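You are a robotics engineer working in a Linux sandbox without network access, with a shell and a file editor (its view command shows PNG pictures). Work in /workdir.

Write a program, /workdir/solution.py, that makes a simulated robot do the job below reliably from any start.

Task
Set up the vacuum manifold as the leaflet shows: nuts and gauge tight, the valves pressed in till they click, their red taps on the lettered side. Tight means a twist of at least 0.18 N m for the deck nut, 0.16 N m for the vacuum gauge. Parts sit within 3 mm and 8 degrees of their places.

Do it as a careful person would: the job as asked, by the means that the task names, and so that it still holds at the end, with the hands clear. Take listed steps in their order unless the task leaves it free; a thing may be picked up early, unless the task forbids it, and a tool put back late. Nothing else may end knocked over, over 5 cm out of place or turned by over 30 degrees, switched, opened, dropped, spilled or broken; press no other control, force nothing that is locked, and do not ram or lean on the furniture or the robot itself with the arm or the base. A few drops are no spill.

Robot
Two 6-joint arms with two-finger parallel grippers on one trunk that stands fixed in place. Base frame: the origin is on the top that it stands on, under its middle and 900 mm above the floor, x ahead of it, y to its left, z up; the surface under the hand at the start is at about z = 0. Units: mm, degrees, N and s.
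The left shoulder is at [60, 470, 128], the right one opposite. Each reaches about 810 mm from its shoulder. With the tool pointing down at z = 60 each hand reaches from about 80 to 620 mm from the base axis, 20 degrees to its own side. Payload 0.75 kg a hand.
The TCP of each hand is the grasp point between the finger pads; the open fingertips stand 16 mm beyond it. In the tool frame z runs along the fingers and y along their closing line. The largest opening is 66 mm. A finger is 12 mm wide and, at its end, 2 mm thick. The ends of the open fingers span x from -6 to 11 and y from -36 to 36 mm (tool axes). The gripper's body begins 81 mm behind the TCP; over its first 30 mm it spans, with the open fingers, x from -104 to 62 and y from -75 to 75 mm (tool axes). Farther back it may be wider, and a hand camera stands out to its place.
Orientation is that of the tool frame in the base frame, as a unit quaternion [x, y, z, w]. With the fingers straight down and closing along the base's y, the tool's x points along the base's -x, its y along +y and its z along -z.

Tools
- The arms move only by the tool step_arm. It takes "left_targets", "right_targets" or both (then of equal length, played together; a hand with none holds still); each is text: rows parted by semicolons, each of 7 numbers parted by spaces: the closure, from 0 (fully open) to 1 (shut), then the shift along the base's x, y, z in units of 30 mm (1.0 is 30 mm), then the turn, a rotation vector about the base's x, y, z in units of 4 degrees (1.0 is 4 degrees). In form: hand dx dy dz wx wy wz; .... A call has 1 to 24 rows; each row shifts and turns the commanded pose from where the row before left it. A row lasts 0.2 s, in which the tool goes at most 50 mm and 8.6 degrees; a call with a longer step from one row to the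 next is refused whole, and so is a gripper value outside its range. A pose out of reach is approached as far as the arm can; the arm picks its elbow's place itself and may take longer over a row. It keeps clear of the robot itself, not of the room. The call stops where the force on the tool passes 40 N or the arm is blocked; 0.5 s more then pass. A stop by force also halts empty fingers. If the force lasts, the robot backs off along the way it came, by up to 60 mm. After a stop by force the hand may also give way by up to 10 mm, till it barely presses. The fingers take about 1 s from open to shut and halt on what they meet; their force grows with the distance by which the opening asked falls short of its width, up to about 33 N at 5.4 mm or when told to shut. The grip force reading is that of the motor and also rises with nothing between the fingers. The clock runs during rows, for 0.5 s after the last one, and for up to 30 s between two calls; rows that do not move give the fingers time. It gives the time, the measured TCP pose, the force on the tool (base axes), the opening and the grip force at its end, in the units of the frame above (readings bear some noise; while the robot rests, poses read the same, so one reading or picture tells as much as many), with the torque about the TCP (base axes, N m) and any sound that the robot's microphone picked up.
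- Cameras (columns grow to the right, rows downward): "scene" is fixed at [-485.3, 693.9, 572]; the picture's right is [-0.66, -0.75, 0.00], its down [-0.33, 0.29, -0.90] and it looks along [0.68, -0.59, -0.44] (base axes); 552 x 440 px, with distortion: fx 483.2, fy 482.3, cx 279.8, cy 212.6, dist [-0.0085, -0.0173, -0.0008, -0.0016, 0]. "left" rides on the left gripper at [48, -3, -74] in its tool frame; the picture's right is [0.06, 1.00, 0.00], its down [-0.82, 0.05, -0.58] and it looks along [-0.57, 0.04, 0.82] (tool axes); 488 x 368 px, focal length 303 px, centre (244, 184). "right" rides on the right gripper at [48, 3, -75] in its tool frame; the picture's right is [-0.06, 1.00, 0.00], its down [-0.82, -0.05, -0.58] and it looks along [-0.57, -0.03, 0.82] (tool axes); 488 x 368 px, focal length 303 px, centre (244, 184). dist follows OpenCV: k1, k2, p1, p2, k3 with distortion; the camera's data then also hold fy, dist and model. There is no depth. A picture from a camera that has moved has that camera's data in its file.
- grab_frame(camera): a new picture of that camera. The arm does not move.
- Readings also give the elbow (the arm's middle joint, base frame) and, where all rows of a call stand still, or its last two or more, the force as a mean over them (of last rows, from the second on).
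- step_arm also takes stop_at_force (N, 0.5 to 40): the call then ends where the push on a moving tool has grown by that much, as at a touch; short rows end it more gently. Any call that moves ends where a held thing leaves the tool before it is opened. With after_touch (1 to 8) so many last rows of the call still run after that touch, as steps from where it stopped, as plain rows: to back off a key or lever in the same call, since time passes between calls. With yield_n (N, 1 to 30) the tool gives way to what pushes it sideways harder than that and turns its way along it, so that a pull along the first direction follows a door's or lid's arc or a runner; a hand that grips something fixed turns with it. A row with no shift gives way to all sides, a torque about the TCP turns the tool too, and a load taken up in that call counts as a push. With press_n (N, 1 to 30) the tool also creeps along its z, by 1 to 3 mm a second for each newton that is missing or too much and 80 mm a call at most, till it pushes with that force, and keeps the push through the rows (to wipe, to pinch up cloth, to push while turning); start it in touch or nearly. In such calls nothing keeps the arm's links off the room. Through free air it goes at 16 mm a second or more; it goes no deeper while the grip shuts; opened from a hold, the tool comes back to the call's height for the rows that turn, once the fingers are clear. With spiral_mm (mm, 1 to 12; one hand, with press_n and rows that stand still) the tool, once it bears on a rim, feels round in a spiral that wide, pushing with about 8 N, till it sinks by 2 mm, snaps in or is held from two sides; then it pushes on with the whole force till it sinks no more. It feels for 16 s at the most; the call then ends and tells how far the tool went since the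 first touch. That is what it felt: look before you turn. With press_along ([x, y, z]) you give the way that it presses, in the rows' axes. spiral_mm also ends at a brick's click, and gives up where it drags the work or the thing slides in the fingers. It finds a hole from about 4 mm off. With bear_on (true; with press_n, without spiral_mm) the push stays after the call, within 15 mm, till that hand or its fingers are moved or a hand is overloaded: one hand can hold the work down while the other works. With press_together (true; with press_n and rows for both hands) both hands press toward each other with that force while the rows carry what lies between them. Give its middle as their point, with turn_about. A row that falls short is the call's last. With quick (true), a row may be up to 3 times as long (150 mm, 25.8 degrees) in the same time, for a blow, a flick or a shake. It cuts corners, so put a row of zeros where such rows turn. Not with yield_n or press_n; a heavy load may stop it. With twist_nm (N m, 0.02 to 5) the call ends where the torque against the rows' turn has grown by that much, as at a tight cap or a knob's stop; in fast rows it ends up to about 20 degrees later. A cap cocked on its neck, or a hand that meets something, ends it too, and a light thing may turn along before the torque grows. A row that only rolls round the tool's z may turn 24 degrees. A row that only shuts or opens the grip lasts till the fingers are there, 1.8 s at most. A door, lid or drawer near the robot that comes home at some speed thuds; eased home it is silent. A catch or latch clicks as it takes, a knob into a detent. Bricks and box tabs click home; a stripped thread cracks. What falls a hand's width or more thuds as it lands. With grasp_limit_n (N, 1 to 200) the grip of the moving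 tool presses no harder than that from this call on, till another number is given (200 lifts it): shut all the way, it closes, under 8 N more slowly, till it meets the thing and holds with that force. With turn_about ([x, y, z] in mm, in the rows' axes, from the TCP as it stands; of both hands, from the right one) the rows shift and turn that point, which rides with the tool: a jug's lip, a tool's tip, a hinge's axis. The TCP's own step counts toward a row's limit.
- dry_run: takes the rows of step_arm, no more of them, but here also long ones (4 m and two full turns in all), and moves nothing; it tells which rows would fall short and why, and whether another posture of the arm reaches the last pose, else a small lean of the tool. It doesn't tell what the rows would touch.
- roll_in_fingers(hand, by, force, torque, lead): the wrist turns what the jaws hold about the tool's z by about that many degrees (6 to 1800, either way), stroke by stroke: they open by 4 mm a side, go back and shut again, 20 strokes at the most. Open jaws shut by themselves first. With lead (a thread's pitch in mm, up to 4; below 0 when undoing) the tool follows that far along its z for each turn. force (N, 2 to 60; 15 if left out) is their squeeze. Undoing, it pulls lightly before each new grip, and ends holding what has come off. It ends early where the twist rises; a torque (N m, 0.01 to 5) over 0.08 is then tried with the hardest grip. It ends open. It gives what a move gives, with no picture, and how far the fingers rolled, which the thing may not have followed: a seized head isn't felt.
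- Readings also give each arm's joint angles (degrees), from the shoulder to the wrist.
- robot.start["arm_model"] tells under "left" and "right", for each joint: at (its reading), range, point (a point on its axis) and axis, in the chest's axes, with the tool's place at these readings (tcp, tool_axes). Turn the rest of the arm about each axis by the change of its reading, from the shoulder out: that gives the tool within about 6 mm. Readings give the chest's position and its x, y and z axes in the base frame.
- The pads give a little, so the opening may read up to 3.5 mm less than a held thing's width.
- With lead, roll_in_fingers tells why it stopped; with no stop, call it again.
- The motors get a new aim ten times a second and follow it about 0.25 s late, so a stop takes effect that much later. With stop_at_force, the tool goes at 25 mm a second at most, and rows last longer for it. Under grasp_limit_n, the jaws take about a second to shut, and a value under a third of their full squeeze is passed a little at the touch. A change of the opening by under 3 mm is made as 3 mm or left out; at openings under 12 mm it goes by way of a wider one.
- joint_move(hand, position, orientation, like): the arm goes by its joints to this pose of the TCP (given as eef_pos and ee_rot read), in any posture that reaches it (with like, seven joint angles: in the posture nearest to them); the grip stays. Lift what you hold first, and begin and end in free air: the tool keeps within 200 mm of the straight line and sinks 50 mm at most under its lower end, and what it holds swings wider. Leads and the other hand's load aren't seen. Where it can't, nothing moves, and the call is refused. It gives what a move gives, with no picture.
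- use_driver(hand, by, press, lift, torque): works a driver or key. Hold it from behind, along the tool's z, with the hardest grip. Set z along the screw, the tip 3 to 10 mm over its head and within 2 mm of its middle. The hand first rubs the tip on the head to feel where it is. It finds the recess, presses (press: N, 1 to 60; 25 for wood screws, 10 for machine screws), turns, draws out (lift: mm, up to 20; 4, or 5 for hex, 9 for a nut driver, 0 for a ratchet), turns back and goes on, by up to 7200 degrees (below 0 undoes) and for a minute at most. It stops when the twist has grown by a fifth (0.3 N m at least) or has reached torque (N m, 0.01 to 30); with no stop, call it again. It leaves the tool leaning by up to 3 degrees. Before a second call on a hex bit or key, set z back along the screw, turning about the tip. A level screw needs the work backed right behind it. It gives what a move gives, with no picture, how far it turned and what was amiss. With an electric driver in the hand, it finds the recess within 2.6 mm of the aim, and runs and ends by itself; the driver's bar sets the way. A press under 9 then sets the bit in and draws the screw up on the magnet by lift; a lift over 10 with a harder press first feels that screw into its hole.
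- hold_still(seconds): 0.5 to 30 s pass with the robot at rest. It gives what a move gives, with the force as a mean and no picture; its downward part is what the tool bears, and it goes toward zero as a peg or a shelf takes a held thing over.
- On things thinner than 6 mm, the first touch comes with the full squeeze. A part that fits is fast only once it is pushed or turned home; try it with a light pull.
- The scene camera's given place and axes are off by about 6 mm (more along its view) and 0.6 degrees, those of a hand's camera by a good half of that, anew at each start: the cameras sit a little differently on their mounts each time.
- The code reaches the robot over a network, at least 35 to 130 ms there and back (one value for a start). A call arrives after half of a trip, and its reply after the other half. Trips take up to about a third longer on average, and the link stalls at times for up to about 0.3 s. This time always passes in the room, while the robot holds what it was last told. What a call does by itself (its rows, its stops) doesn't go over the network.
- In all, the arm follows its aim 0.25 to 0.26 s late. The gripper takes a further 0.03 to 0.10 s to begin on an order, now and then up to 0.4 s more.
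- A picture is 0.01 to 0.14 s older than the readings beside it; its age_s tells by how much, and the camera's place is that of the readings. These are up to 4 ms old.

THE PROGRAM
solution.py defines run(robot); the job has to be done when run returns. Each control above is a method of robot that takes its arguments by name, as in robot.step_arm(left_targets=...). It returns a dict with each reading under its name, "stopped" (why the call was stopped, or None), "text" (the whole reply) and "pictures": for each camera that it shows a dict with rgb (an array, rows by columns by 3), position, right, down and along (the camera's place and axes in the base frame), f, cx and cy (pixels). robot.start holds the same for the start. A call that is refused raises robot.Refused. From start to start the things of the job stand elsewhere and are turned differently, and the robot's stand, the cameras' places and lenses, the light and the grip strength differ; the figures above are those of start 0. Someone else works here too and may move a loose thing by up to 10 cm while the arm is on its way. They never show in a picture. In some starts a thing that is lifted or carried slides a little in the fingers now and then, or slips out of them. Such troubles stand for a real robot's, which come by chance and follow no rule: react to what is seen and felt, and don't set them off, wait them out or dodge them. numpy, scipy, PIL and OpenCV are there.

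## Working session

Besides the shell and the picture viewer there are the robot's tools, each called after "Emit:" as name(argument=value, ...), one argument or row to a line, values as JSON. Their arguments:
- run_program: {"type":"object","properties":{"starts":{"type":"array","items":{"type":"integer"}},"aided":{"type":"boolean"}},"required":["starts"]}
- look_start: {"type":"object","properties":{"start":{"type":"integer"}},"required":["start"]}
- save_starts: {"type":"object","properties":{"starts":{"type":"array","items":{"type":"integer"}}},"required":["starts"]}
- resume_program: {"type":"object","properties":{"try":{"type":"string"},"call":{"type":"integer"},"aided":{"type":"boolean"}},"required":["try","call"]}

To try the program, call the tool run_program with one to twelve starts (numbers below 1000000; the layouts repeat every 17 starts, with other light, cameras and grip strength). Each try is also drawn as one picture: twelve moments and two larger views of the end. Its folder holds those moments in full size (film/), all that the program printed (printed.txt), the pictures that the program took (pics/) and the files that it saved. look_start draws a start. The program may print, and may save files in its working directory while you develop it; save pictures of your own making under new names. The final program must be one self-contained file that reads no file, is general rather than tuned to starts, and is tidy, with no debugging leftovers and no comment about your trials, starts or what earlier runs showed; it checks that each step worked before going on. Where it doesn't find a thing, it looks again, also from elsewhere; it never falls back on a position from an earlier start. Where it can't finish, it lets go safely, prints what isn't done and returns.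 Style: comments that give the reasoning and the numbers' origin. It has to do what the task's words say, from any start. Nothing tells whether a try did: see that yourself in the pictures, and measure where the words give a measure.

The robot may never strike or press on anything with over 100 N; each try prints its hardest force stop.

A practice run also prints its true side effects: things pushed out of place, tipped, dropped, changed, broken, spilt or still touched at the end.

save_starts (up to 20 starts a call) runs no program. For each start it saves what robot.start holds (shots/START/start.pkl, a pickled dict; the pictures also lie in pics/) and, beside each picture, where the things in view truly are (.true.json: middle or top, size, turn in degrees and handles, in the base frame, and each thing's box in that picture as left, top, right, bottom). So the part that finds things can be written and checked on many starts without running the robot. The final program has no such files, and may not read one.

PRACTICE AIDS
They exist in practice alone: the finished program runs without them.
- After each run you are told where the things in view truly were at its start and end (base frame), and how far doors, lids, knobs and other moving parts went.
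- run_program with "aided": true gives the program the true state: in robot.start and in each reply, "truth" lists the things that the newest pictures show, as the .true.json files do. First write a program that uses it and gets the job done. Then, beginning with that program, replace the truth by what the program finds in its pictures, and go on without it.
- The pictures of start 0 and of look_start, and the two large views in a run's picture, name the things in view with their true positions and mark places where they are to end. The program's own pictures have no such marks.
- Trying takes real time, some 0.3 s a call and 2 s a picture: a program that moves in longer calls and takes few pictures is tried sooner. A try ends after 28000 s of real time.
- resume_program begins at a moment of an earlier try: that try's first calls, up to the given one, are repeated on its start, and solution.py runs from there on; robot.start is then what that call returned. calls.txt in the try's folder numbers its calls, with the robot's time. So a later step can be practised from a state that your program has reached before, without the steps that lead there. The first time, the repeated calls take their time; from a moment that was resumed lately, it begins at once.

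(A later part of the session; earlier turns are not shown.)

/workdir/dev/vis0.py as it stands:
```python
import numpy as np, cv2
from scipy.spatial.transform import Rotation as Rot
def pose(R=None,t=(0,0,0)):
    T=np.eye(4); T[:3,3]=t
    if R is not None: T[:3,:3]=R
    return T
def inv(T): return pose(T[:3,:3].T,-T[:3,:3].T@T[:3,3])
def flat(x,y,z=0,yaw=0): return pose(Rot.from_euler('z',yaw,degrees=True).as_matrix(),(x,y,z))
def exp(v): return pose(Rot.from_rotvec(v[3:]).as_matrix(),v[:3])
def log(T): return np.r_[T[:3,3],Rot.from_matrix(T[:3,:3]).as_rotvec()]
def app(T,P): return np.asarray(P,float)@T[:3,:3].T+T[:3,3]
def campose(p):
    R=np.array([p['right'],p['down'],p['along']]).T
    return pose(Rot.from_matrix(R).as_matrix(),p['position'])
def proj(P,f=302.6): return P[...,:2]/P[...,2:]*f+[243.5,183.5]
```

View /workdir/dev/m.png

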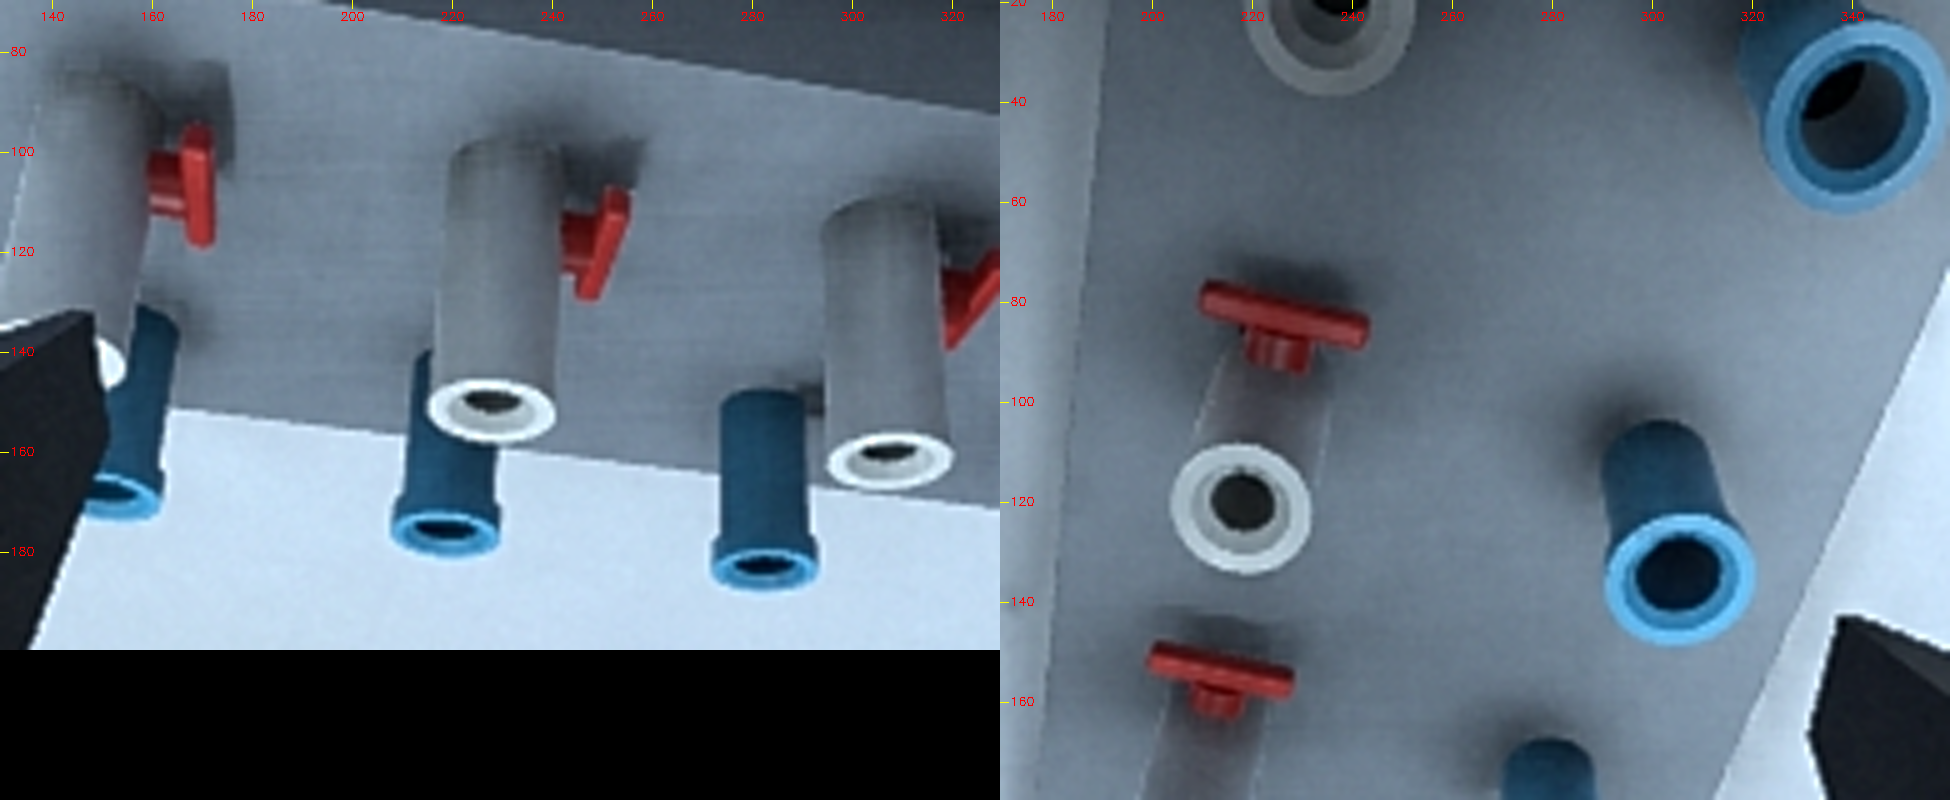

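View /workdir/dev/m1.png

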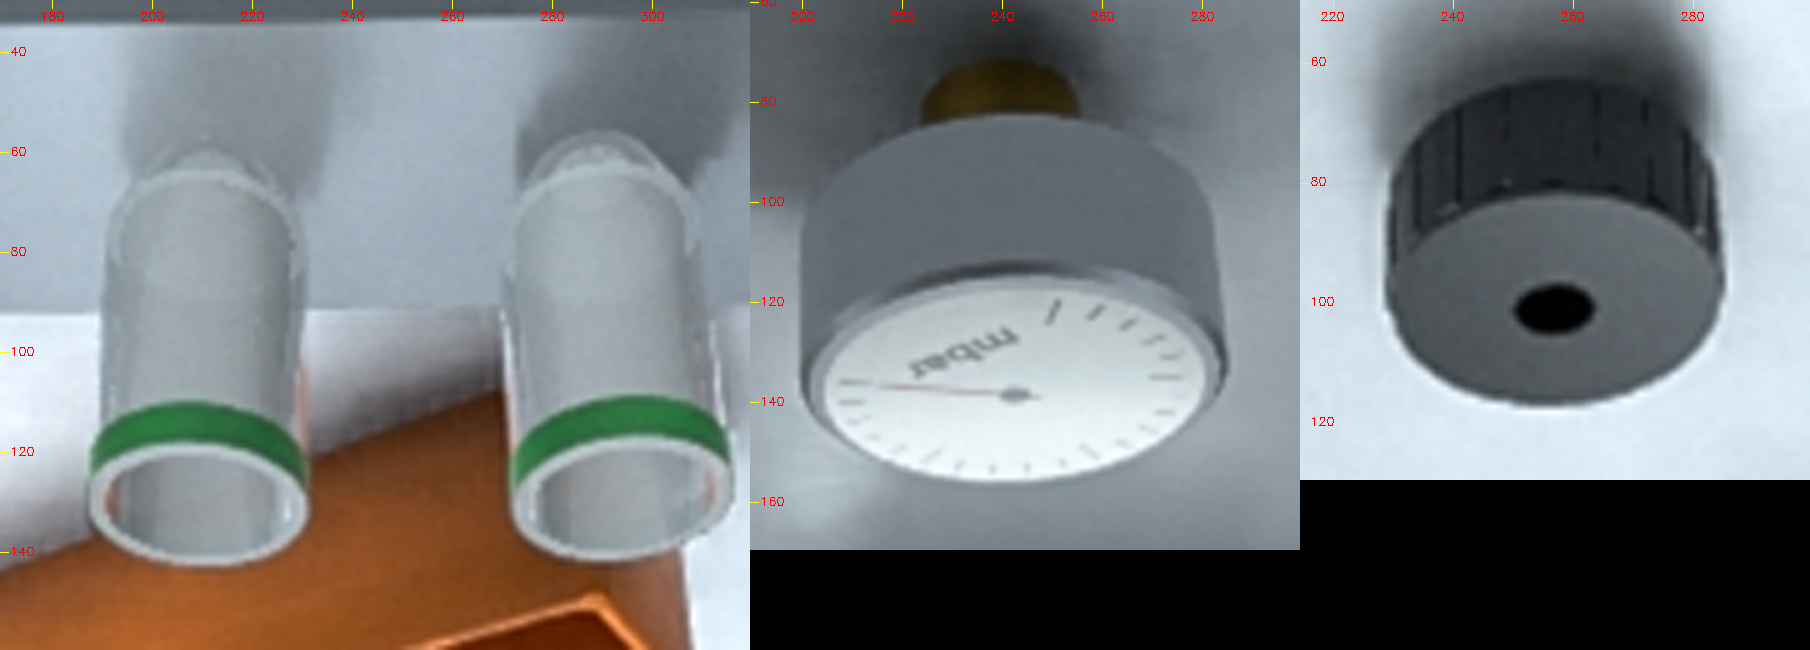

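```bash
cd /workdir; cat > dev/ba0.py <<'E'
import sys; sys.path.insert(0,'dev')
from vis0 import *
import json,pickle
from scipy.optimize import least_squares
np.set_printoptions(precision=2,suppress=True,linewidth=170)
D=dict(pz=8,bx=-30,bz=58,cl=90,cw=24,sx=105,sz=84,gx=135,gz=60,gb=50,by=45,bbz=35,port=36,hole=105,
  rx=85,ry=45,rz=18,ry0=0,fx=90,fy=20,fz=18,
  Bx=272,By=159,Byaw=-104,Dx=290,Dy=379,Dyaw=-1,Rx=275.1,Ry=497.4,Ryaw=-7,Tx=259,Ty=-90,Tyaw=28,Fx=219.5,Fy=-206.7,Fyaw=-2)
def pts(d):
    B=flat(d['Bx'],d['By'],0,d['Byaw']);K=flat(d['Dx'],d['Dy'],0,d['Dyaw']);Rk=flat(d['Rx'],d['Ry'],0,d['Ryaw']);T=flat(d['Tx'],d['Ty'],0,d['Tyaw']);F=flat(d['Fx'],d['Fy'],0,d['Fyaw'])
    P={}
    for a,sx in(('L',-1),('R',1)):
        for b,sy in(('n',-1),('f',1)):
            P['p'+b+a]=app(B,[165*sx,50*sy,d['pz']]);P['t'+b+a]=app(B,[d['bx']+120*sx,29*sy,d['bz']]);P['b'+b+a]=app(B,[d['bx']+120*sx,29*sy,d['pz']])
            P['c'+b+a]=app(B,[d['bx']+d['cl']*sx,d['cw']*sy,d['bz']])
            P['d'+b+a]=app(K,[120*sy,-29*sx,12]);P['r'+b+a]=app(Rk,[d['rx']*sy,d['ry0']-d['ry']*sx,d['rz']]);P['T'+b+a]=app(T,[88*sy,-22*sx,43]);P['F'+b+a]=app(F,[d['fx']*sy,-d['fy']*sx,d['fz']])
        P['st'+a]=app(B,[d['bx']+d['sx']*sx,0,d['sz']]);P['sb'+a]=app(B,[d['bx']+d['sx']*sx,0,d['bz']])
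    P['gt']=app(B,[d['gx'],0,d['gz']]);P['gb']=app(B,[d['gx'],0,d['gb']]);P['barb']=app(B,[d['gx'],d['by'],d['bbz']])
    for i in range(4):
        P['o%d'%i]=app(K,[(i-1.5)*d['port'],0,12]);P['v%d'%i]=app(Rk,[(i-1.5)*45,-22.5,49]);P['k%d'%i]=app(Rk,[(i-1.5)*45,22.5,44]);P['u%d'%i]=app(F,[(i-1.5)*45,0,63])
    P['hn']=app(K,[-d['hole'],0,12]);P['hf']=app(K,[d['hole'],0,12])
    return P
O={
'003_left':((0,0,1.3),dict(pnL=(121,311),pnR=(468,429),pfR=(488,318),tnR=(402,380),tfR=(418,310),cfR=(381,301),hn=(38,397),o0=(54,343),o1=(67,299),o2=(79,257),gt=(474,364))),
'006_left':((634,0,1.3),dict(pnL=(678,374),pnR=(1167,420),tnL=(673,314),tnR=(1077,355),bnL=(698,341),bnR=(1060,377),stL=(698,259),sbL=(717,277),stR=(1060,294),sbR=(1051,309),gt=(1155,321),cfR=(1026,272))),
'008_left':((1268,0,1.3),dict(tnL=(1413,348),pnL=(1400,421),cfL=(1512,238),cfR=(1893,283),o2=(1308,338),o1=(1288,422),o3=(1326,270),bnL=(1444,380))),
'010_left':((0,478,1.3),dict(pnR=(379,946),pfR=(379,762),tnR=(232,866),tfR=(242,734),bnR=(229,883),sbR=(194,786),gt=(350,806),barb=(346,752))),
'013_left':((634,478,1.3),dict(stR=(843,683),sbR=(846,733),tnR=(880,769),tfR=(893,713),bnR=(866,871),gt=(1001,742),gb=(999,765),pnR=(1055,937))),
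'015_left':((1268,478,1.3),dict(stR=(1686,708),sbR=(1680,755),tnR=(1728,793),bnR=(1707,889),gt=(1830,765),gb=(1824,787),cfR=(1641,732))),
'017_left':((0,956,1.3),dict(stL=(221,1183),sbL=(221,1229),tnL=(166,1257),bnL=(173,1349),cfL=(263,1212),pnL=(120,1387),hf=(99,1232),o3=(72,1267),o2=(38,1311))),
'021_left':((634,956,1.3),dict(gt=(990,1156),barb=(947,1167),stR=(968,1198),sbR=(969,1215),tfR=(938,1192),tnR=(1007,1213),pnR=(1038,1186),u3=(955,1017),u2=(991,1020),u1=(1027,1024),u0=(1064,1028),TfL=(901,1123),TnL=(1047,1087))),
'024_left':((1268,956,1.3),dict(dfL=(1547,1139),dfR=(1616,1146),hf=(1579,1156),o3=(1573,1201),o2=(1566,1249),o1=(1558,1306),o0=(1549,1375),v2=(1368,1303),v1=(1319,1396),k3=(1338,1220),k2=(1294,1289),rfR=(1488,1179),pnL=(1636,1324))),
'026_left':((0,0,1.3),dict(dfR=(150,290),dnR=(501,325),dnL=(519,417),dfL=(115,370),hf=(155,329),hn=(485,366),o3=(223,337),o2=(284,343),o1=(347,350),o0=(411,357),stL=(307,165),sbL=(307,193),tfL=(261,199),tnL=(343,219),bfL=(266,245),bnL=(339,262),pfL=(236,253),pnL=(360,285),pnR=(430,66),cfL=(282,175),cnL=(350,189),cfR=(352,55),cnR=(400,61),tfR=(356,41),tnR=(408,48),gt=(391,25),rfR=(176,446))),
'029_left':((634,0,1.3),dict(dfR=(730,265),dnR=(1209,317),dnL=(1250,451),dfL=(667,373),hf=(730,317),hn=(1191,372),o3=(822,328),o2=(906,338),o1=(994,349),o0=(1085,359),stL=(939,89),sbL=(940,134),tfL=(876,141),tnL=(989,168),bfL=(888,206),bnL=(980,232),pfL=(847,218),pnL=(1008,263))),
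'031_left':((1268,0,1.3),dict(k3=(1554,215),k2=(1535,274),k1=(1512,347),k0=(1482,442),v3=(1624,224),v2=(1612,285),v1=(1599,361),v0=(1581,463),o3=(1748,306),o2=(1758,366),o1=(1770,439),rfL=(1532,209),rfR=(1652,232),dfL=(1696,192))),
'034_left':((0,478,1.3),dict(k3=(292,635),k2=(268,696),k1=(236,779),k0=(191,900),v3=(376,643),v2=(365,708),v1=(350,798),v0=(326,927),o2=(547,816),o1=(571,907),rfL=(266,638),rfR=(409,663))),
'036_left':((634,478,1.3),dict(k3=(841,831),k2=(949,853),k1=(1065,879),k0=(1199,907),v3=(875,735),v2=(971,751),v0=(1186,789),o3=(897,656),o2=(956,661),o1=(1017,665),o0=(1079,670),hf=(833,652),rfL=(786,893),stL=(976,490),tfL=(931,528),tnL=(1010,540))),
'040_left':((1268,478,1.3),dict(v0=(1353,779),v1=(1458,802),v2=(1568,826),v3=(1685,852),k1=(1497,716),k2=(1590,736),k3=(1688,756),rnR=(1314,847),rfR=(1718,937))),
'042_left':((0,956,1.3),dict(v1=(234,1224),v2=(337,1237),k1=(266,1196),k2=(349,1206),rnR=(72,1292),rfR=(506,1363))),
'046_right':((634,956,1.3),dict(TfL=(928,1161),TfR=(990,1158),pnR=(767,1330),pfR=(879,1228),barb=(844,1201),u3=(1217,1307),u2=(1203,1402),FfL=(1140,1287))),
'049_right':((1268,956,1.3),dict(TnL=(1417,1262),TfL=(1764,1253),TfR=(1794,1333),TnR=(1399,1343),gt=(1645,1110),barb=(1693,1175),pnR=(1566,1157),pfR=(1678,1226),stR=(1707,1030),tnR=(1655,1060),tfR=(1737,1094))),
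'051_right':((0,0,1),dict(u0=(138,255),u1=(214,254),u2=(291,255),u3=(368,257),FnR=(117,315),FfR=(392,317),gt=(263,48),barb=(298,78),pnR=(217,98),pfR=(304,109),TnL=(193,160),TnR=(214,194),TfL=(358,94))),
'053_right':((488,0,1),dict(u1=(681,236),u2=(766,236),u3=(850,237),FnR=(554,337),FfR=(896,332),gt=(737,135),barb=(768,159),TnL=(668,201),pnR=(696,179))),
}
names=list(O); keys=list(D)
C0=[campose(json.load(open(f'runs/004_start0/pics/{n}.json'))) for n in names]
def res(x):
    d=dict(zip(keys,x[:len(keys)]));P=pts(d);r=[]
    for i,n in enumerate(names):
        v=x[len(keys)+6*i:][:6];C=C0[i]@exp(v*[1,1,1,.01,.01,.01]);Ci=inv(C);(ox,oy,s),o=O[n]
        uv=np.array([[487-((u-ox+.5)/s-.5),367-((w-oy+.5)/s-.5)] for u,w in o.values()])
        r.append((proj(app(Ci,[P[k] for k in o]))-uv).ravel());r.append(v/15)
    r.append([(d[k]-D[k])/(0.3 if k[0].isupper() or k=='sz' else 30) for k in keys])
    return np.concatenate(r)
s=least_squares(res,np.r_[list(D.values()),np.zeros(6*len(names))],loss='soft_l1')
print({k:round(float(v),1) for k,v in zip(keys,s.x)},np.median(abs(s.fun)))
out={}
for i,n in enumerate(names):
    C=C0[i]@exp(s.x[len(keys)+6*i:][:6]*[1,1,1,.01,.01,.01]);out[n]=C
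    print(n,C[:3,3]-C0[i][:3,3],np.degrees(Rot.from_matrix(C[:3,:3]@C0[i][:3,:3].T).as_rotvec()))
pickle.dump(out,open('dev/c004.pkl','wb'))
E
python3 dev/ba0.py
```

```text
{'pz': 10.7, 'bx': -30.8, 'bz': 60.3, 'cl': 90.4, 'cw': 24.8, 'sx': 104.9, 'sz': 84.0, 'gx': 141.2, 'gz': 62.3, 'gb': 51.1, 'by': 39.5, 'bbz': 32.8, 'port': 40.0, 'hole': 105.5, 'rx': 89.4, 'ry': 45.3, 'rz': 19.4, 'ry0': -0.4, 'fx': 90.0, 'fy': 23.2, 'fz': 18.0, 'Bx': 271.9, 'By': 158.8, 'Byaw': -103.8, 'Dx': 290.2, 'Dy': 379.0, 'Dyaw': -1.3, 'Rx': 275.1, 'Ry': 499.8, 'Ryaw': -6.2, 'Tx': 259.2, 'Ty': -90.1, 'Tyaw': 28.3, 'Fx': 219.2, 'Fy': -206.8, 'Fyaw': -1.7} 0.46366051843266154
003_left [-4.29  0.4  13.12] [-3.6   2.07  0.66]
006_left [-7.02  0.46 12.77] [-3.29  3.1   1.31]
008_left [-8.25  1.55  8.73] [-3.79  1.64  1.54]
010_left [-0.75  2.19 14.14] [-3.9  5.2  1.5]
013_left [-17.36   2.26   3.52] [-2.8   3.21  1.17]
015_left [-22.49  -1.73   2.29] [-1.71  2.21  2.84]
017_left [-17.7    2.12   3.77] [-2.7   3.05  0.74]
021_left [-3.74  4.07 11.71] [-2.37  1.13  0.92]
024_left [-17.52 -69.61 -74.22] [20.01 -9.7  -3.01]
026_left [-2.87  7.99  4.37] [-3.12 -1.35  1.51]
029_left [-4.92  6.94  3.75] [-3.08 -1.24  2.39]
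031_left [-13.08  -2.82   0.78] [-1.78 -3.69  2.35]
034_left [-10.91  -4.14   0.16] [-0.89 -3.62  2.97]
036_left [-4.42 11.7   4.72] [-2.21 -2.52  2.45]
040_left [ 0.51 -4.8  10.46] [-2.64 -1.93  2.22]
042_left [-2.67 -9.53  0.09] [-3.35  0.38  2.51]
046_right [-10.25  -3.77  -2.42] [ 3.12 -1.08  2.9 ]
049_right [ 9.84  2.29 -1.51] [2.71 2.1  3.3 ]
051_right [-1.59  1.1   0.49] [ 2.49 -0.29  2.73]
053_right [ 1.12 -3.16 -0.22] [ 2.05 -3.11  0.52]
```

```bash
cd /workdir; cat > dev/edge0.py <<'E'
from vis0 import *
ANY,LIGHT,DARK,BLUE,WARM,RED,GREEN,NONE=range(8)
TINT=np.array([[1/3,1/3,1/3],[1/3,1/3,1/3],[-1/3,-1/3,-1/3],[-.6,0,.6],[.6,0,-.6],[.6,-.6,0],[-.4,.8,-.4],[0,0,0]],np.float32)
UP=np.array([0.,0,1])
class Shape:
    def __init__(s): s.rows=[];s.tubes=[];s.boxes=[];s.drums=[];s.tags=[];s.tag='';s._a=None
    def _add(s,P,T,N1,N2,O,rim,fold):
        n=len(P);b=lambda v:np.broadcast_to(v,(n,3))
        s.rows.append(np.c_[P,b(T),b(N1),b(N2),b(O),np.full(n,rim),np.full(n,fold),np.full(n,len(s.tags))]);s.tags.append(s.tag)
    def line(s,a,b,n1,n2,rim=ANY,fold=ANY,step=2.):
        a,b,n1,n2=(np.array(v,float) for v in(a,b,n1,n2));L=np.linalg.norm(b-a);n=max(2,int(L/step+.37))
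        t=(np.arange(n)+.5)/n
        s._add(a+t[:,None]*(b-a),(b-a)/L,n1,n2,n1+n2,rim,fold)
    def box(s,lo,hi,rim=ANY,fold=ANY,solid=True,edges='tvb',step=2.):
        lo,hi=np.array(lo,float),np.array(hi,float);E=np.eye(3)
        for ax in range(3):
            i,j=[k for k in range(3) if k!=ax]
            for si in(0,1):
                for sj in(0,1):
                    if ('v' if ax==2 else 'bt'[sj]) not in edges: continue
                    a=lo.copy();a[i]=(lo,hi)[si][i];a[j]=(lo,hi)[sj][j];b=a.copy();b[ax]=hi[ax]
                    s.line(a,b,E[i]*(2*si-1),E[j]*(2*sj-1),rim,fold,step)
        if solid: s.boxes.append((lo,hi))
    def ring(s,c,r,rim=ANY,fold=ANY,face=1,flat=False,n=None):
        n=n or int(np.clip(5*round(r),16,90));a=np.arange(n)*2*np.pi/n;R=np.c_[np.cos(a),np.sin(a),np.zeros(n)]
        s._add(np.array(c)+r*R,np.cross(UP,R),UP*face,UP*face if flat else R,R if flat else R+UP*face,rim,rim if flat else fold)
    def tube(s,x,y,r,z0,z1,kind=ANY,solid=True):
        s.tubes.append((x,y,r,z0,z1,kind,len(s.tags)));s.tags.append(s.tag)
        if solid: s.drums.append((x,y,r,z0,z1))
    def all(s,eye):
        if s._a is None: s._a=np.vstack(s.rows) if s.rows else np.zeros((0,18))
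        A=[s._a]
        for x,y,r,z0,z1,kind,tg in s.tubes:
            d=eye[:2]-(x,y);L=max(np.hypot(*d),r*1.01);a0=np.arctan2(d[1],d[0]);n=max(2,int((z1-z0)/1.2+.37));z=z0+(z1-z0)*(np.arange(n)+.5)/n
            for sg in(-1,1):
                a=a0+sg*np.arccos(r/L);o=np.array([np.cos(a),np.sin(a),0]);row=np.r_[x+r*o[0],y+r*o[1],0,UP,d/L,0,-d/L,0,o,kind,kind,tg]
                B=np.tile(row,(n,1));B[:,2]=z;A.append(B)
        return np.vstack(A)
    def hidden(s,P,eye):
        D=eye-P;D[np.abs(D)<1e-6]=1e-6;h=np.zeros(len(P),bool)
        for lo,hi in s.boxes:
            a,b=(lo+.3-P)/D,(hi-.3-P)/D
            t0,t1=np.minimum(a,b).max(1),np.maximum(a,b).min(1);h|=(t1>np.maximum(t0,0))&(t0<1)
        for x,y,r,z0,z1 in s.drums:
            q=P[:,:2]-(x,y);A=(D[:,:2]**2).sum(1);B=(q*D[:,:2]).sum(1);disc=B*B-A*((q*q).sum(1)-(r-.3)**2);w=np.sqrt(np.maximum(disc,0))
            a,b=(z0+.3-P[:,2])/D[:,2],(z1-.3-P[:,2])/D[:,2]
            t0,t1=np.maximum((-B-w)/A,np.minimum(a,b)),np.minimum((-B+w)/A,np.maximum(a,b));h|=(disc>0)&(t1>np.maximum(t0,0))&(t0<1)
        return h
class View:
    def __init__(s,rgb,mask=None,f=302.6):
        im=rgb.astype(np.float32);px=im[::4,::4].reshape(-1,3);L=px.mean(1)
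        sat=(px.max(1)-px.min(1))/(L+1);g=px[(L>np.percentile(L,50))&(sat<.35)]
        s.im=im*(150/np.median(g,0)).astype(np.float32);s.f=f
        s.soft=cv2.GaussianBlur(s.im,(0,0),.6)
        if mask is None:
            d=(cv2.GaussianBlur(s.im.max(2),(0,0),1)<55).astype(np.uint8);n,lab=cv2.connectedComponents(d)
            ids=[i for i in set(lab[-1])|set(lab[150:,0])|set(lab[150:,-1]) if i and (lab==i).sum()>2000]
            mask=cv2.dilate(np.isin(lab,ids).astype(np.uint8),np.ones((9,9)))>0
        s.mask=mask
def visible(view,shape,T,others=(),gap=2.5):
    eye=inv(T)[:3,3];A=shape.all(eye);P=A[:,:3];V=eye-P;V/=np.linalg.norm(V,axis=1)[:,None]
    f1,f2=(A[:,6:9]*V).sum(1),(A[:,9:12]*V).sum(1)
    kind=np.where((f1>0)&(f2>0),A[:,16],A[:,15]).astype(int)
    Q=app(T,P);ok=(np.maximum(f1,f2)>.03)&(Q[:,2]>20)&(kind!=NONE);Q[:,2]=np.maximum(Q[:,2],1)
    uv=proj(Q,view.f);ok&=(uv>3).all(1)&(uv<(484,364)).all(1)
    i=np.flatnonzero(ok);i=i[~view.mask[uv[i,1].round().astype(int),uv[i,0].round().astype(int)]]
    i=i[~shape.hidden(P[i],eye)]
    for o,To in others:
        X=inv(To)@T;i=i[~o.hidden(app(X,P[i]),inv(To)[:3,3])]
    t=proj(app(T,P[i]+.05*A[i,3:6]),view.f)-uv[i];o=proj(app(T,P[i]+.05*A[i,12:15]),view.f)-uv[i]
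    n=np.c_[t[:,1],-t[:,0]]/np.maximum(np.hypot(*t.T),1e-9)[:,None];n*=np.where((n*o).sum(1)<0,-1,1)[:,None]
    _,k=np.unique(np.c_[np.floor(uv[i]/gap),A[i,17]],axis=0,return_index=True)
    return i[k],P[i[k]],uv[i[k]],n[k],kind[i[k]],A[i[k],17].astype(int)
def search(view,uv,n,kind,reach,least=2.5,K=3):
    d=np.arange(-reach-1,reach+1.01,.5,dtype=np.float32);t=np.c_[-n[:,1],n[:,0]];prof=0
    for a in(-1,0,1):
        p=((uv+a*t)[:,None]+d[None,:,None]*n[:,None]).astype(np.float32)
        prof=prof+cv2.remap(view.soft,p[...,0],p[...,1],cv2.INTER_CUBIC,borderMode=cv2.BORDER_REPLICATE)/3
    v=np.einsum('ndc,nc->nd',prof,TINT[kind]);g=v[:,:-2]-v[:,2:];g=np.where(kind[:,None]==ANY,np.abs(g),g)
    a,b,c=g[:,:-2],g[:,1:-1],g[:,2:];pk=np.where((b>=a)&(b>c)&(b>least),b,0)
    off=d[2:-2]+.25*(a-c)/np.minimum(a-2*b+c,-1e-6);j=np.argsort(-pk,1)[:,:K]
    st=np.take_along_axis(pk,j,1);st[st<.25*st[:,:1]]=0
    return np.where(st>0,np.take_along_axis(off,j,1),99),st
def draw(view,items,sc=2):
    im=cv2.resize(np.clip(view.im*1.15,0,255).astype(np.uint8)[:,:,::-1],None,fx=sc,fy=sc,interpolation=cv2.INTER_CUBIC)
    for sh,T in items:
        i,P,uv,n,kind,tg=visible(view,sh,T,[o for o in items if o[0] is not sh or o[1] is not T])
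        if not len(i): continue
        off,st=search(view,uv,n,kind,2)
        for p,o in zip(uv,np.abs(off).min(1)): cv2.circle(im,tuple(((p+.5)*sc*16-8).astype(int).tolist()),12,(0,255,0) if o<.6 else (0,255,255) if o<2 else (0,0,255),-1,cv2.LINE_AA,4)
    return im[::-1,::-1].copy()
E
cat > dev/shapes0.py <<'E'
from edge0 import *
D0=dict(pz=10,px=165,py=50,bx=-30,bl=120,bw=29,bz=60,cl=90,cw=24.5,sx=105,sz=84,sr=3,gx=141,gz=62,gb=51,gr=4,hr=11,pipez=33,piper=4,by=40,bbz=33,bbr=3.5,
 dl=120,dw=29,dz=12,port=40,hole=105,ro=8,ri=3,rh=3.3,
 rx=90,ry=45,rz=20,sp=45,sy=22.5,vz=49,vr=7,vm=4.7,vb=3.2,vbz=47,tapy=12,tapx=9,tapz=25,taph=2,tapt=1.2,
 kz=44,kr=7.5,km=5.5,kb=4.4,kbz=42.5,kc=41,kbody=6.5,
 fx=90,fy=23,fz=18,uz=63,ur=11.5,ui=9.5,ug=58,ugt=62.5,
 tl=88.5,tw=22.5,tz=43,ti=2,bar=6,barz=43,tb=1,
 nr=13,nz=15,nh=3,Gr=22,Gz=35,Gd=20,Gb=14,Gt=33,Gs=8)
def base(d):
    s=Shape();x=d['bx'];z=d['bz']
    s.tag='plate';s.box((-d['px'],-d['py'],0),(d['px'],d['py'],d['pz']),edges='t')
    s.tag='body';s.box((x-d['bl'],-d['bw'],d['pz']),(x+d['bl'],d['bw'],z),solid=False)
    s.tag='cav';l,w=d['cl'],d['cw']
    for sg in(-1,1):
        s.line((x-l,sg*w,z),(x+l,sg*w,z),UP,(0,-sg,0));s.line((x+sg*l,-w,z),(x+sg*l,w,z),UP,(-sg,0,0))
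        s.boxes.append((np.array([x-d['bl'],min(sg*w,sg*d['bw']),0]),np.array([x+d['bl'],max(sg*w,sg*d['bw']),z])))
        s.boxes.append((np.array([x+min(sg*l,sg*d['bl']),-d['bw'],0]),np.array([x+max(sg*l,sg*d['bl']),d['bw'],z])))
    for sg in(-1,1):
        s.tag='stud';s.tube(x+sg*d['sx'],0,d['sr'],z,d['sz']);s.tag='studtop';s.ring((x+sg*d['sx'],0,d['sz']),d['sr'],fold=NONE)
        s.tag='studfoot';s.ring((x+sg*d['sx'],0,z),d['sr'],face=-1)
    s.tag='brass';s.tube(d['gx'],0,d['gr'],d['gb'],d['gz'],WARM);s.tag='brasstop';s.ring((d['gx'],0,d['gz']),d['gr'],WARM,NONE);s.tag='brassfoot';s.ring((d['gx'],0,d['gb']),d['gr'],WARM,face=-1)
    s.tag='hex';a=np.radians(np.arange(7)*60+30);c=np.c_[d['gx']+d['hr']*np.cos(a),d['hr']*np.sin(a)];nn=[(np.cos(t),np.sin(t),0) for t in a+np.pi/6]
    for i in range(6):
        s.line((*c[i],d['gb']),(*c[i+1],d['gb']),UP,nn[i]);s.line((*c[i+1],d['pz']),(*c[i+1],d['gb']),nn[i],nn[i+1])
    s.drums.append((d['gx'],0,d['hr']*.87,0,d['gb']))
    return s
def deck(d):
    s=Shape();s.tag='deck';s.box((-d['dl'],-d['dw'],0),(d['dl'],d['dw'],d['dz']),BLUE,ANY)
    for i in range(4):
        c=((i-1.5)*d['port'],0,d['dz']);s.tag='ring';s.ring(c,d['ro'],WARM,flat=True);s.tag='port';s.ring(c,d['ri'],DARK,flat=True)
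    s.tag='hole'
    for sg in(-1,1): s.ring((sg*d['hole'],0,d['dz']),d['rh'],DARK,flat=True)
    return s
def rack(d):
    s=Shape();s.tag='rack';s.box((-d['rx'],-d['ry'],0),(d['rx'],d['ry'],d['rz']),edges='tv')
    for i in range(4):
        x=(i-1.5)*d['sp'];y=-d['sy']
        s.tag='vtop';s.ring((x,y,d['vz']),d['vr'],LIGHT,flat=True);s.tag='vmouth';s.ring((x,y,d['vz']),d['vm'],ANY,flat=True);s.tag='vbore';s.ring((x,y,d['vbz']),d['vb'],DARK,flat=True)
        s.tag='vside';s.tube(x,y,d['vr'],d['rz'],d['vbz'])
        s.tag='tap';s.box((x-d['tapy']-d['tapt'],y-d['tapx'],d['tapz']-d['taph']),(x-d['tapy']+d['tapt'],y+d['tapx'],d['tapz']+d['taph']),RED,NONE,step=1)
        y=d['sy']
        s.tag='ktop';s.ring((x,y,d['kz']),d['kr'],BLUE,ANY);s.tag='kmouth';s.ring((x,y,d['kz']),d['km'],DARK,flat=True);s.tag='kbore';s.ring((x,y,d['kbz']),d['kb'],DARK,flat=True)
        s.tag='kside';s.tube(x,y,d['kbody'],d['rz'],d['kc'],BLUE);s.drums.append((x,y,d['kr'],d['kc'],d['kbz']));s.tag='kfoot';s.ring((x,y,d['rz']),d['kbody'],BLUE,face=-1)
    return s
def frack(d):
    s=Shape();s.tag='frack';s.box((-d['fx'],-d['fy'],0),(d['fx'],d['fy'],d['fz']),edges='tv')
    for i in range(4):
        x=(i-1.5)*d['sp']
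        s.tag='utop';s.ring((x,0,d['uz']),d['ur'],ANY,NONE);s.tag='ugt';s.ring((x,0,d['ugt']),d['ur'],NONE,GREEN);s.tag='uin';s.ring((x,0,d['uz']),d['ui'],ANY,flat=True)
        s.tag='ug';s.ring((x,0,d['ug']),d['ur'],GREEN,face=-1);s.tag='uside';s.tube(x,0,d['ur'],30,d['ug'])
    return s
def trough(d):
    s=Shape();s.tag='trough';s.box((-d['tl'],-d['tw'],d['tb']),(d['tl'],d['tw'],d['tz']),WARM,ANY)
    s.tag='tin';l,w=d['tl']-d['ti'],d['tw']-d['ti'];z=d['tz']
    for sg in(-1,1):
        s.tag='tin';s.line((-l,sg*w,z),(l,sg*w,z),UP,(0,-sg,0));s.line((sg*l,-w,z),(sg*l,w,z),UP,(-sg,0,0))
        s.tag='bar';s.line((sg*d['bar'],-w,d['barz']),(sg*d['bar'],w,d['barz']),UP,(sg,0,0))
    return s
def nut(d):
    s=Shape();s.tag='ntop';s.ring((0,0,d['nz']),d['nr'],DARK,ANY);s.tag='nhole';s.ring((0,0,d['nz']),d['nh'],DARK,flat=True);s.tag='nfoot';s.ring((0,0,0),d['nr'],DARK,face=-1);s.tag='nside';s.tube(0,0,d['nr'],0,d['nz'],DARK);return s
def gauge(d):
    s=Shape();s.tag='Gdial';s.ring((0,0,d['Gz']),d['Gd'],LIGHT,flat=True);s.tag='Gtop';s.ring((0,0,d['Gt']),d['Gr'],ANY,NONE);s.tag='Gbot';s.ring((0,0,d['Gb']),d['Gr'],face=-1);s.tag='Gside';s.tube(0,0,d['Gr'],d['Gb'],d['Gt'])
    s.tag='Gs';s.tube(0,0,d['Gs'],0,d['Gb'],WARM);s.ring((0,0,0),d['Gs'],WARM,face=-1);return s
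MAKE=dict(base=base,deck=deck,rack=rack,frack=frack,trough=trough,nut0=nut,nut1=nut,gauge=gauge)
E
cat > dev/ba1.py <<'E'
import sys; sys.path.insert(0,'dev')
from shapes0 import *
import json,pickle,glob,os
np.set_printoptions(precision=2,suppress=True,linewidth=170)
C=pickle.load(open('dev/c004.pkl','rb'))
J=lambda n:campose(json.load(open(f'runs/004_start0/pics/{n}.json')))
del C['024_left']
V={n:View(cv2.imread(f'runs/004_start0/pics/{n}.png')[:,:,::-1]) for n in C}
O=dict(base=[272,159,-103.8],deck=[290,379,-1.3],rack=[275.1,499.6,-6.5],frack=[219.3,-206.7,-1.7],trough=[259,-90,28.3],nut0=[96,-242,0],nut1=[226,-322,0],gauge=[342,-308,0]);O={k:np.array(v,float) for k,v in O.items()};O0={k:v.copy() for k,v in O.items()}
d=dict(D0);keys=list(d);names=list(C);on=list(O)
W=lambda o:flat(o[0],o[1],0,o[2])
FIX=dict(dl=.05,dw=.1,dz=.2,port=.02,sp=.02,sz=.4,vz=.3,kz=.3,uz=.3,tz=.4,nz=.4,Gz=.4)
for it,reach in enumerate([5,5,4,4,3,3,2,2,2,2,2,2]):
    S={k:MAKE[k](d) for k in on};Sd={}
    for k in keys:
        e=dict(d);e[k]+=1e-3;Sd[k]={o:MAKE[o](e) for o in on}
    N=len(keys)+3*len(on)+6*len(names);H=np.zeros((N,N));b=np.zeros(N);stat={}
    for ci,n in enumerate(names):
        Ts={k:inv(C[n])@W(O[k]) for k in on}
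        for oi,k in enumerate(on):
            T=Ts[k];i,P,uv,nr,kind,tg=visible(V[n],S[k],T,[(S[o],Ts[o]) for o in on if o!=k])
            if len(i)<5: continue
            off,st=search(V[n],uv,nr,kind,reach);j=np.abs(off).argmin(1);r=off[np.arange(len(j)),j];sg=st[np.arange(len(j)),j]
            w=np.minimum(sg/10,1)/(1+(r/(reach*.2))**2)**2*(r<50)/.5**2
            for t,rr in zip(tg,r): stat.setdefault(S[k].tags[t],[]).append(rr)
            dif=lambda Q:((proj(Q)-uv)*nr).sum(1)/1e-3
            Jm=np.zeros((len(i),N));eye=inv(T)[:3,3];A0=S[k].all(eye)[:,:3]
            if it>1:
              for ki,kk in enumerate(keys):
                A=Sd[kk][k].all(eye)[:,:3]
                if A.shape==A0.shape and np.abs(A-A0).max()>0: Jm[:,ki]=dif(app(T,A[i]))
            for a in range(3): Jm[:,len(keys)+3*oi+a]=dif(app(inv(C[n])@W(O[k]+1e-3*np.eye(3)[a]),P))
            for a in range(6): Jm[:,len(keys)+3*len(on)+6*ci+a]=dif(app(inv(C[n]@exp(1e-3*np.eye(6)[a]*[1,1,1,.01,.01,.01]))@W(O[k]),P))
            H+=Jm.T@(Jm*w[:,None]);b+=Jm.T@(w*np.where(r<50,r,0))
    for ki,kk in enumerate(keys): s=FIX.get(kk,2);H[ki,ki]+=1/s**2;b[ki]+=(D0[kk]-d[kk])/s**2
    for oi,k in enumerate(on):
        for a in range(3): q=len(keys)+3*oi+a;H[q,q]+=1/.4**2;b[q]+=(O0[k][a]-O[k][a])/.4**2
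    x=np.linalg.solve(H+np.eye(N)*.05,b)
    for ki,kk in enumerate(keys): d[kk]+=x[ki]
    for oi,k in enumerate(on): O[k]+=x[len(keys)+3*oi:][:3]
    for ci,n in enumerate(names): C[n]=C[n]@exp(x[len(keys)+3*len(on)+6*ci:][:6]*[1,1,1,.01,.01,.01])
print({k:round(float(v),2) for k,v in d.items()});print(O)
print({k:(len(v),round(float(np.mean(np.abs(v)<.6)),2),round(float(np.median(np.array(v)[np.abs(v)<3])),2)) for k,v in stat.items()})
pickle.dump((d,O,C),open('dev/ba1.pkl','wb'))
for n in names:
    cv2.imwrite(f'dev/o_{n}.png',draw(V[n],[(S[k],inv(C[n])@W(O[k])) for k in on]))
    print(n,C[n][:3,3]-J(n)[:3,3],np.degrees(Rot.from_matrix(C[n][:3,:3]@J(n)[:3,:3].T).as_rotvec()))
cv2.imwrite('dev/m.png',np.vstack([np.hstack([cv2.imread(f'dev/o_{n}.png') for n in r]) for r in(('006_left','013_left'),('036_left','051_right'))]))
E
time python3 dev/ba1.py
```

```text
{'pz': 9.47, 'px': 164.79, 'py': 49.48, 'bx': -30.0, 'bl': 119.96, 'bw': 28.83, 'bz': 59.37, 'cl': 90.31, 'cw': 24.18, 'sx': 105.12, 'sz': 83.14, 'sr': 2.86, 'gx': 142.58, 'gz': 60.93, 'gb': 49.88, 'gr': 3.12, 'hr': 12.08, 'pipez': 33.0, 'piper': 4.0, 'by': 40.0, 'bbz': 33.0, 'bbr': 3.5, 'dl': 119.96, 'dw': 29.01, 'dz': 11.58, 'port': 40.03, 'hole': 105.09, 'ro': 8.57, 'ri': 3.19, 'rh': 3.39, 'rx': 89.58, 'ry': 44.82, 'rz': 19.0, 'sp': 44.99, 'sy': 22.53, 'vz': 49.33, 'vr': 6.83, 'vm': 4.83, 'vb': 3.09, 'vbz': 47.69, 'tapy': 11.38, 'tapx': 8.78, 'tapz': 27.05, 'taph': 1.23, 'tapt': 1.31, 'kz': 44.29, 'kr': 7.52, 'km': 5.82, 'kb': 4.33, 'kbz': 42.79, 'kc': 41.0, 'kbody': 6.5, 'fx': 89.77, 'fy': 22.28, 'fz': 17.66, 'uz': 62.73, 'ur': 11.53, 'ui': 9.65, 'ug': 57.86, 'ugt': 62.3, 'tl': 87.83, 'tw': 22.12, 'tz': 42.65, 'ti': 2.37, 'bar': 5.81, 'barz': 42.55, 'tb': 1.83, 'nr': 13.05, 'nz': 14.85, 'nh': 2.93, 'Gr':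 21.41, 'Gz': 34.87, 'Gd': 19.91, 'Gb': 15.53, 'Gt': 34.02, 'Gs': 7.26}
{'base': array([ 271.73,  158.83, -103.8 ]), 'deck': array([289.81, 378.76,  -1.36]), 'rack': array([275.35, 500.4 ,  -6.83]), 'frack': array([ 219.32, -206.7 ,   -1.71]), 'trough': array([259.06, -90.49,  28.42]), 'nut0': array([  96.05, -241.89,   -0.  ]), 'nut1': array([ 226.03, -322.01,    0.  ]), 'gauge': array([ 342.03, -308.01,    0.  ])}
{'plate': (2251, 0.73, 0.02), 'hex': (737, 0.77, 0.01), 'brasstop': (49, 0.55, -0.1), 'brass': (94, 0.52, -0.11), 'brassfoot': (50, 0.52, -0.4), 'body': (3365, 0.8, -0.0), 'studtop': (61, 0.59, -0.17), 'stud': (315, 0.86, 0.0), 'studfoot': (73, 0.47, -0.62), 'cav': (1476, 0.95, 0.0), 'deck': (2041, 0.76, -0.0), 'ring': (765, 0.74, 0.01), 'port': (272, 0.77, -0.02), 'hole': (85, 0.87, -0.05), 'trough': (1818, 0.58, -0.16), 'tin': (1049, 0.69, 0.03), 'bar': (188, 0.93, -0.02), 'frack': (584, 0.8, -0.0), 'ug': (248, 0.85, 0.07), 'uside': (309, 0.63, -0.3), 'utop': (246, 0.88, 0.14), 'ugt': (246, 0.3, 0.09), 'uin': (415, 0.78, 0.04), 'nside': (29, 0.83, -0.08), 'ntop': (90, 0.61, -0.14), 'nfoot': (31, 0.1, -1.25), 'nhole': (19, 0.74, 0.03), 'Gbot': (12, 0.25, -0.76), 'Gside': (10, 0.9, 0.05), 'Gtop': (14, 0.71, 0.05), 'Gdial': (24, 0.83, 0.05), 'Gs': (10, 0.5, -0.63), 'rack': (1014, 0.89, -0.02), 'vtop': (495, 0.85, 0.01), 'vside': (480, 0.74, -0.05), 'vmouth': (343, 0.73, -0.01), 'tap': (464, 0.79, -0.04), 'vbore': (227, 0.86, -0.02), 'kfoot': (206, 0.88, -0.23), 'kside': (246, 0.8, -0.42), 'ktop': (543, 0.92, 0.03), 'kmouth': (419, 0.66, -0.03), 'kbore': (296, 0.85, -0.01)}
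003_left [-9.81 -1.31 10.67] [-3.32  1.14  0.85]
006_left [-9.31 -1.66 10.65] [-3.11  2.57  1.32]
008_left [-11.77  -1.86   6.76] [-3.4   0.58  2.01]
010_left [-9.99 -2.55 10.77] [-2.76  2.66  1.66]
013_left [-16.92   1.01   2.29] [-2.34  3.2   1.01]
015_left [-18.1   -1.     2.25] [-1.86  3.19  1.85]
017_left [-18.25  -1.32   1.42] [-2.49  2.61  1.45]
021_left [-5.36  5.02  2.64] [-3.33  0.98  1.13]
026_left [-4.24  6.54  2.89] [-3.   -1.47  1.63]
029_left [-4.93  6.11  2.84] [-3.   -1.18  2.29]
031_left [-9.07  0.61  4.36] [-2.13 -2.31  1.43]
034_left [-8.59  1.13  4.54] [-2.17 -2.1   1.98]
036_left [-2.91 13.73  3.  ] [-2.77 -2.32  2.  ]
040_left [ 0.45 -4.53  8.95] [-2.58 -1.91  1.95]
042_left [-4.23 -7.74  0.33] [-3.62  0.28  1.95]
046_right [-6.09 -0.58 -2.75] [2.37 0.06 2.6 ]
049_right [ 0.01  0.91 -3.35] [ 2.81 -0.26  2.77]
051_right [-2.61  2.22 -3.12] [ 2.48 -0.57  2.42]
053_right [ 1.   -0.05 -1.08] [ 1.51 -3.16  0.4 ]
real	0m27.221s
user	0m40.419s
sys	0m0.593s
```

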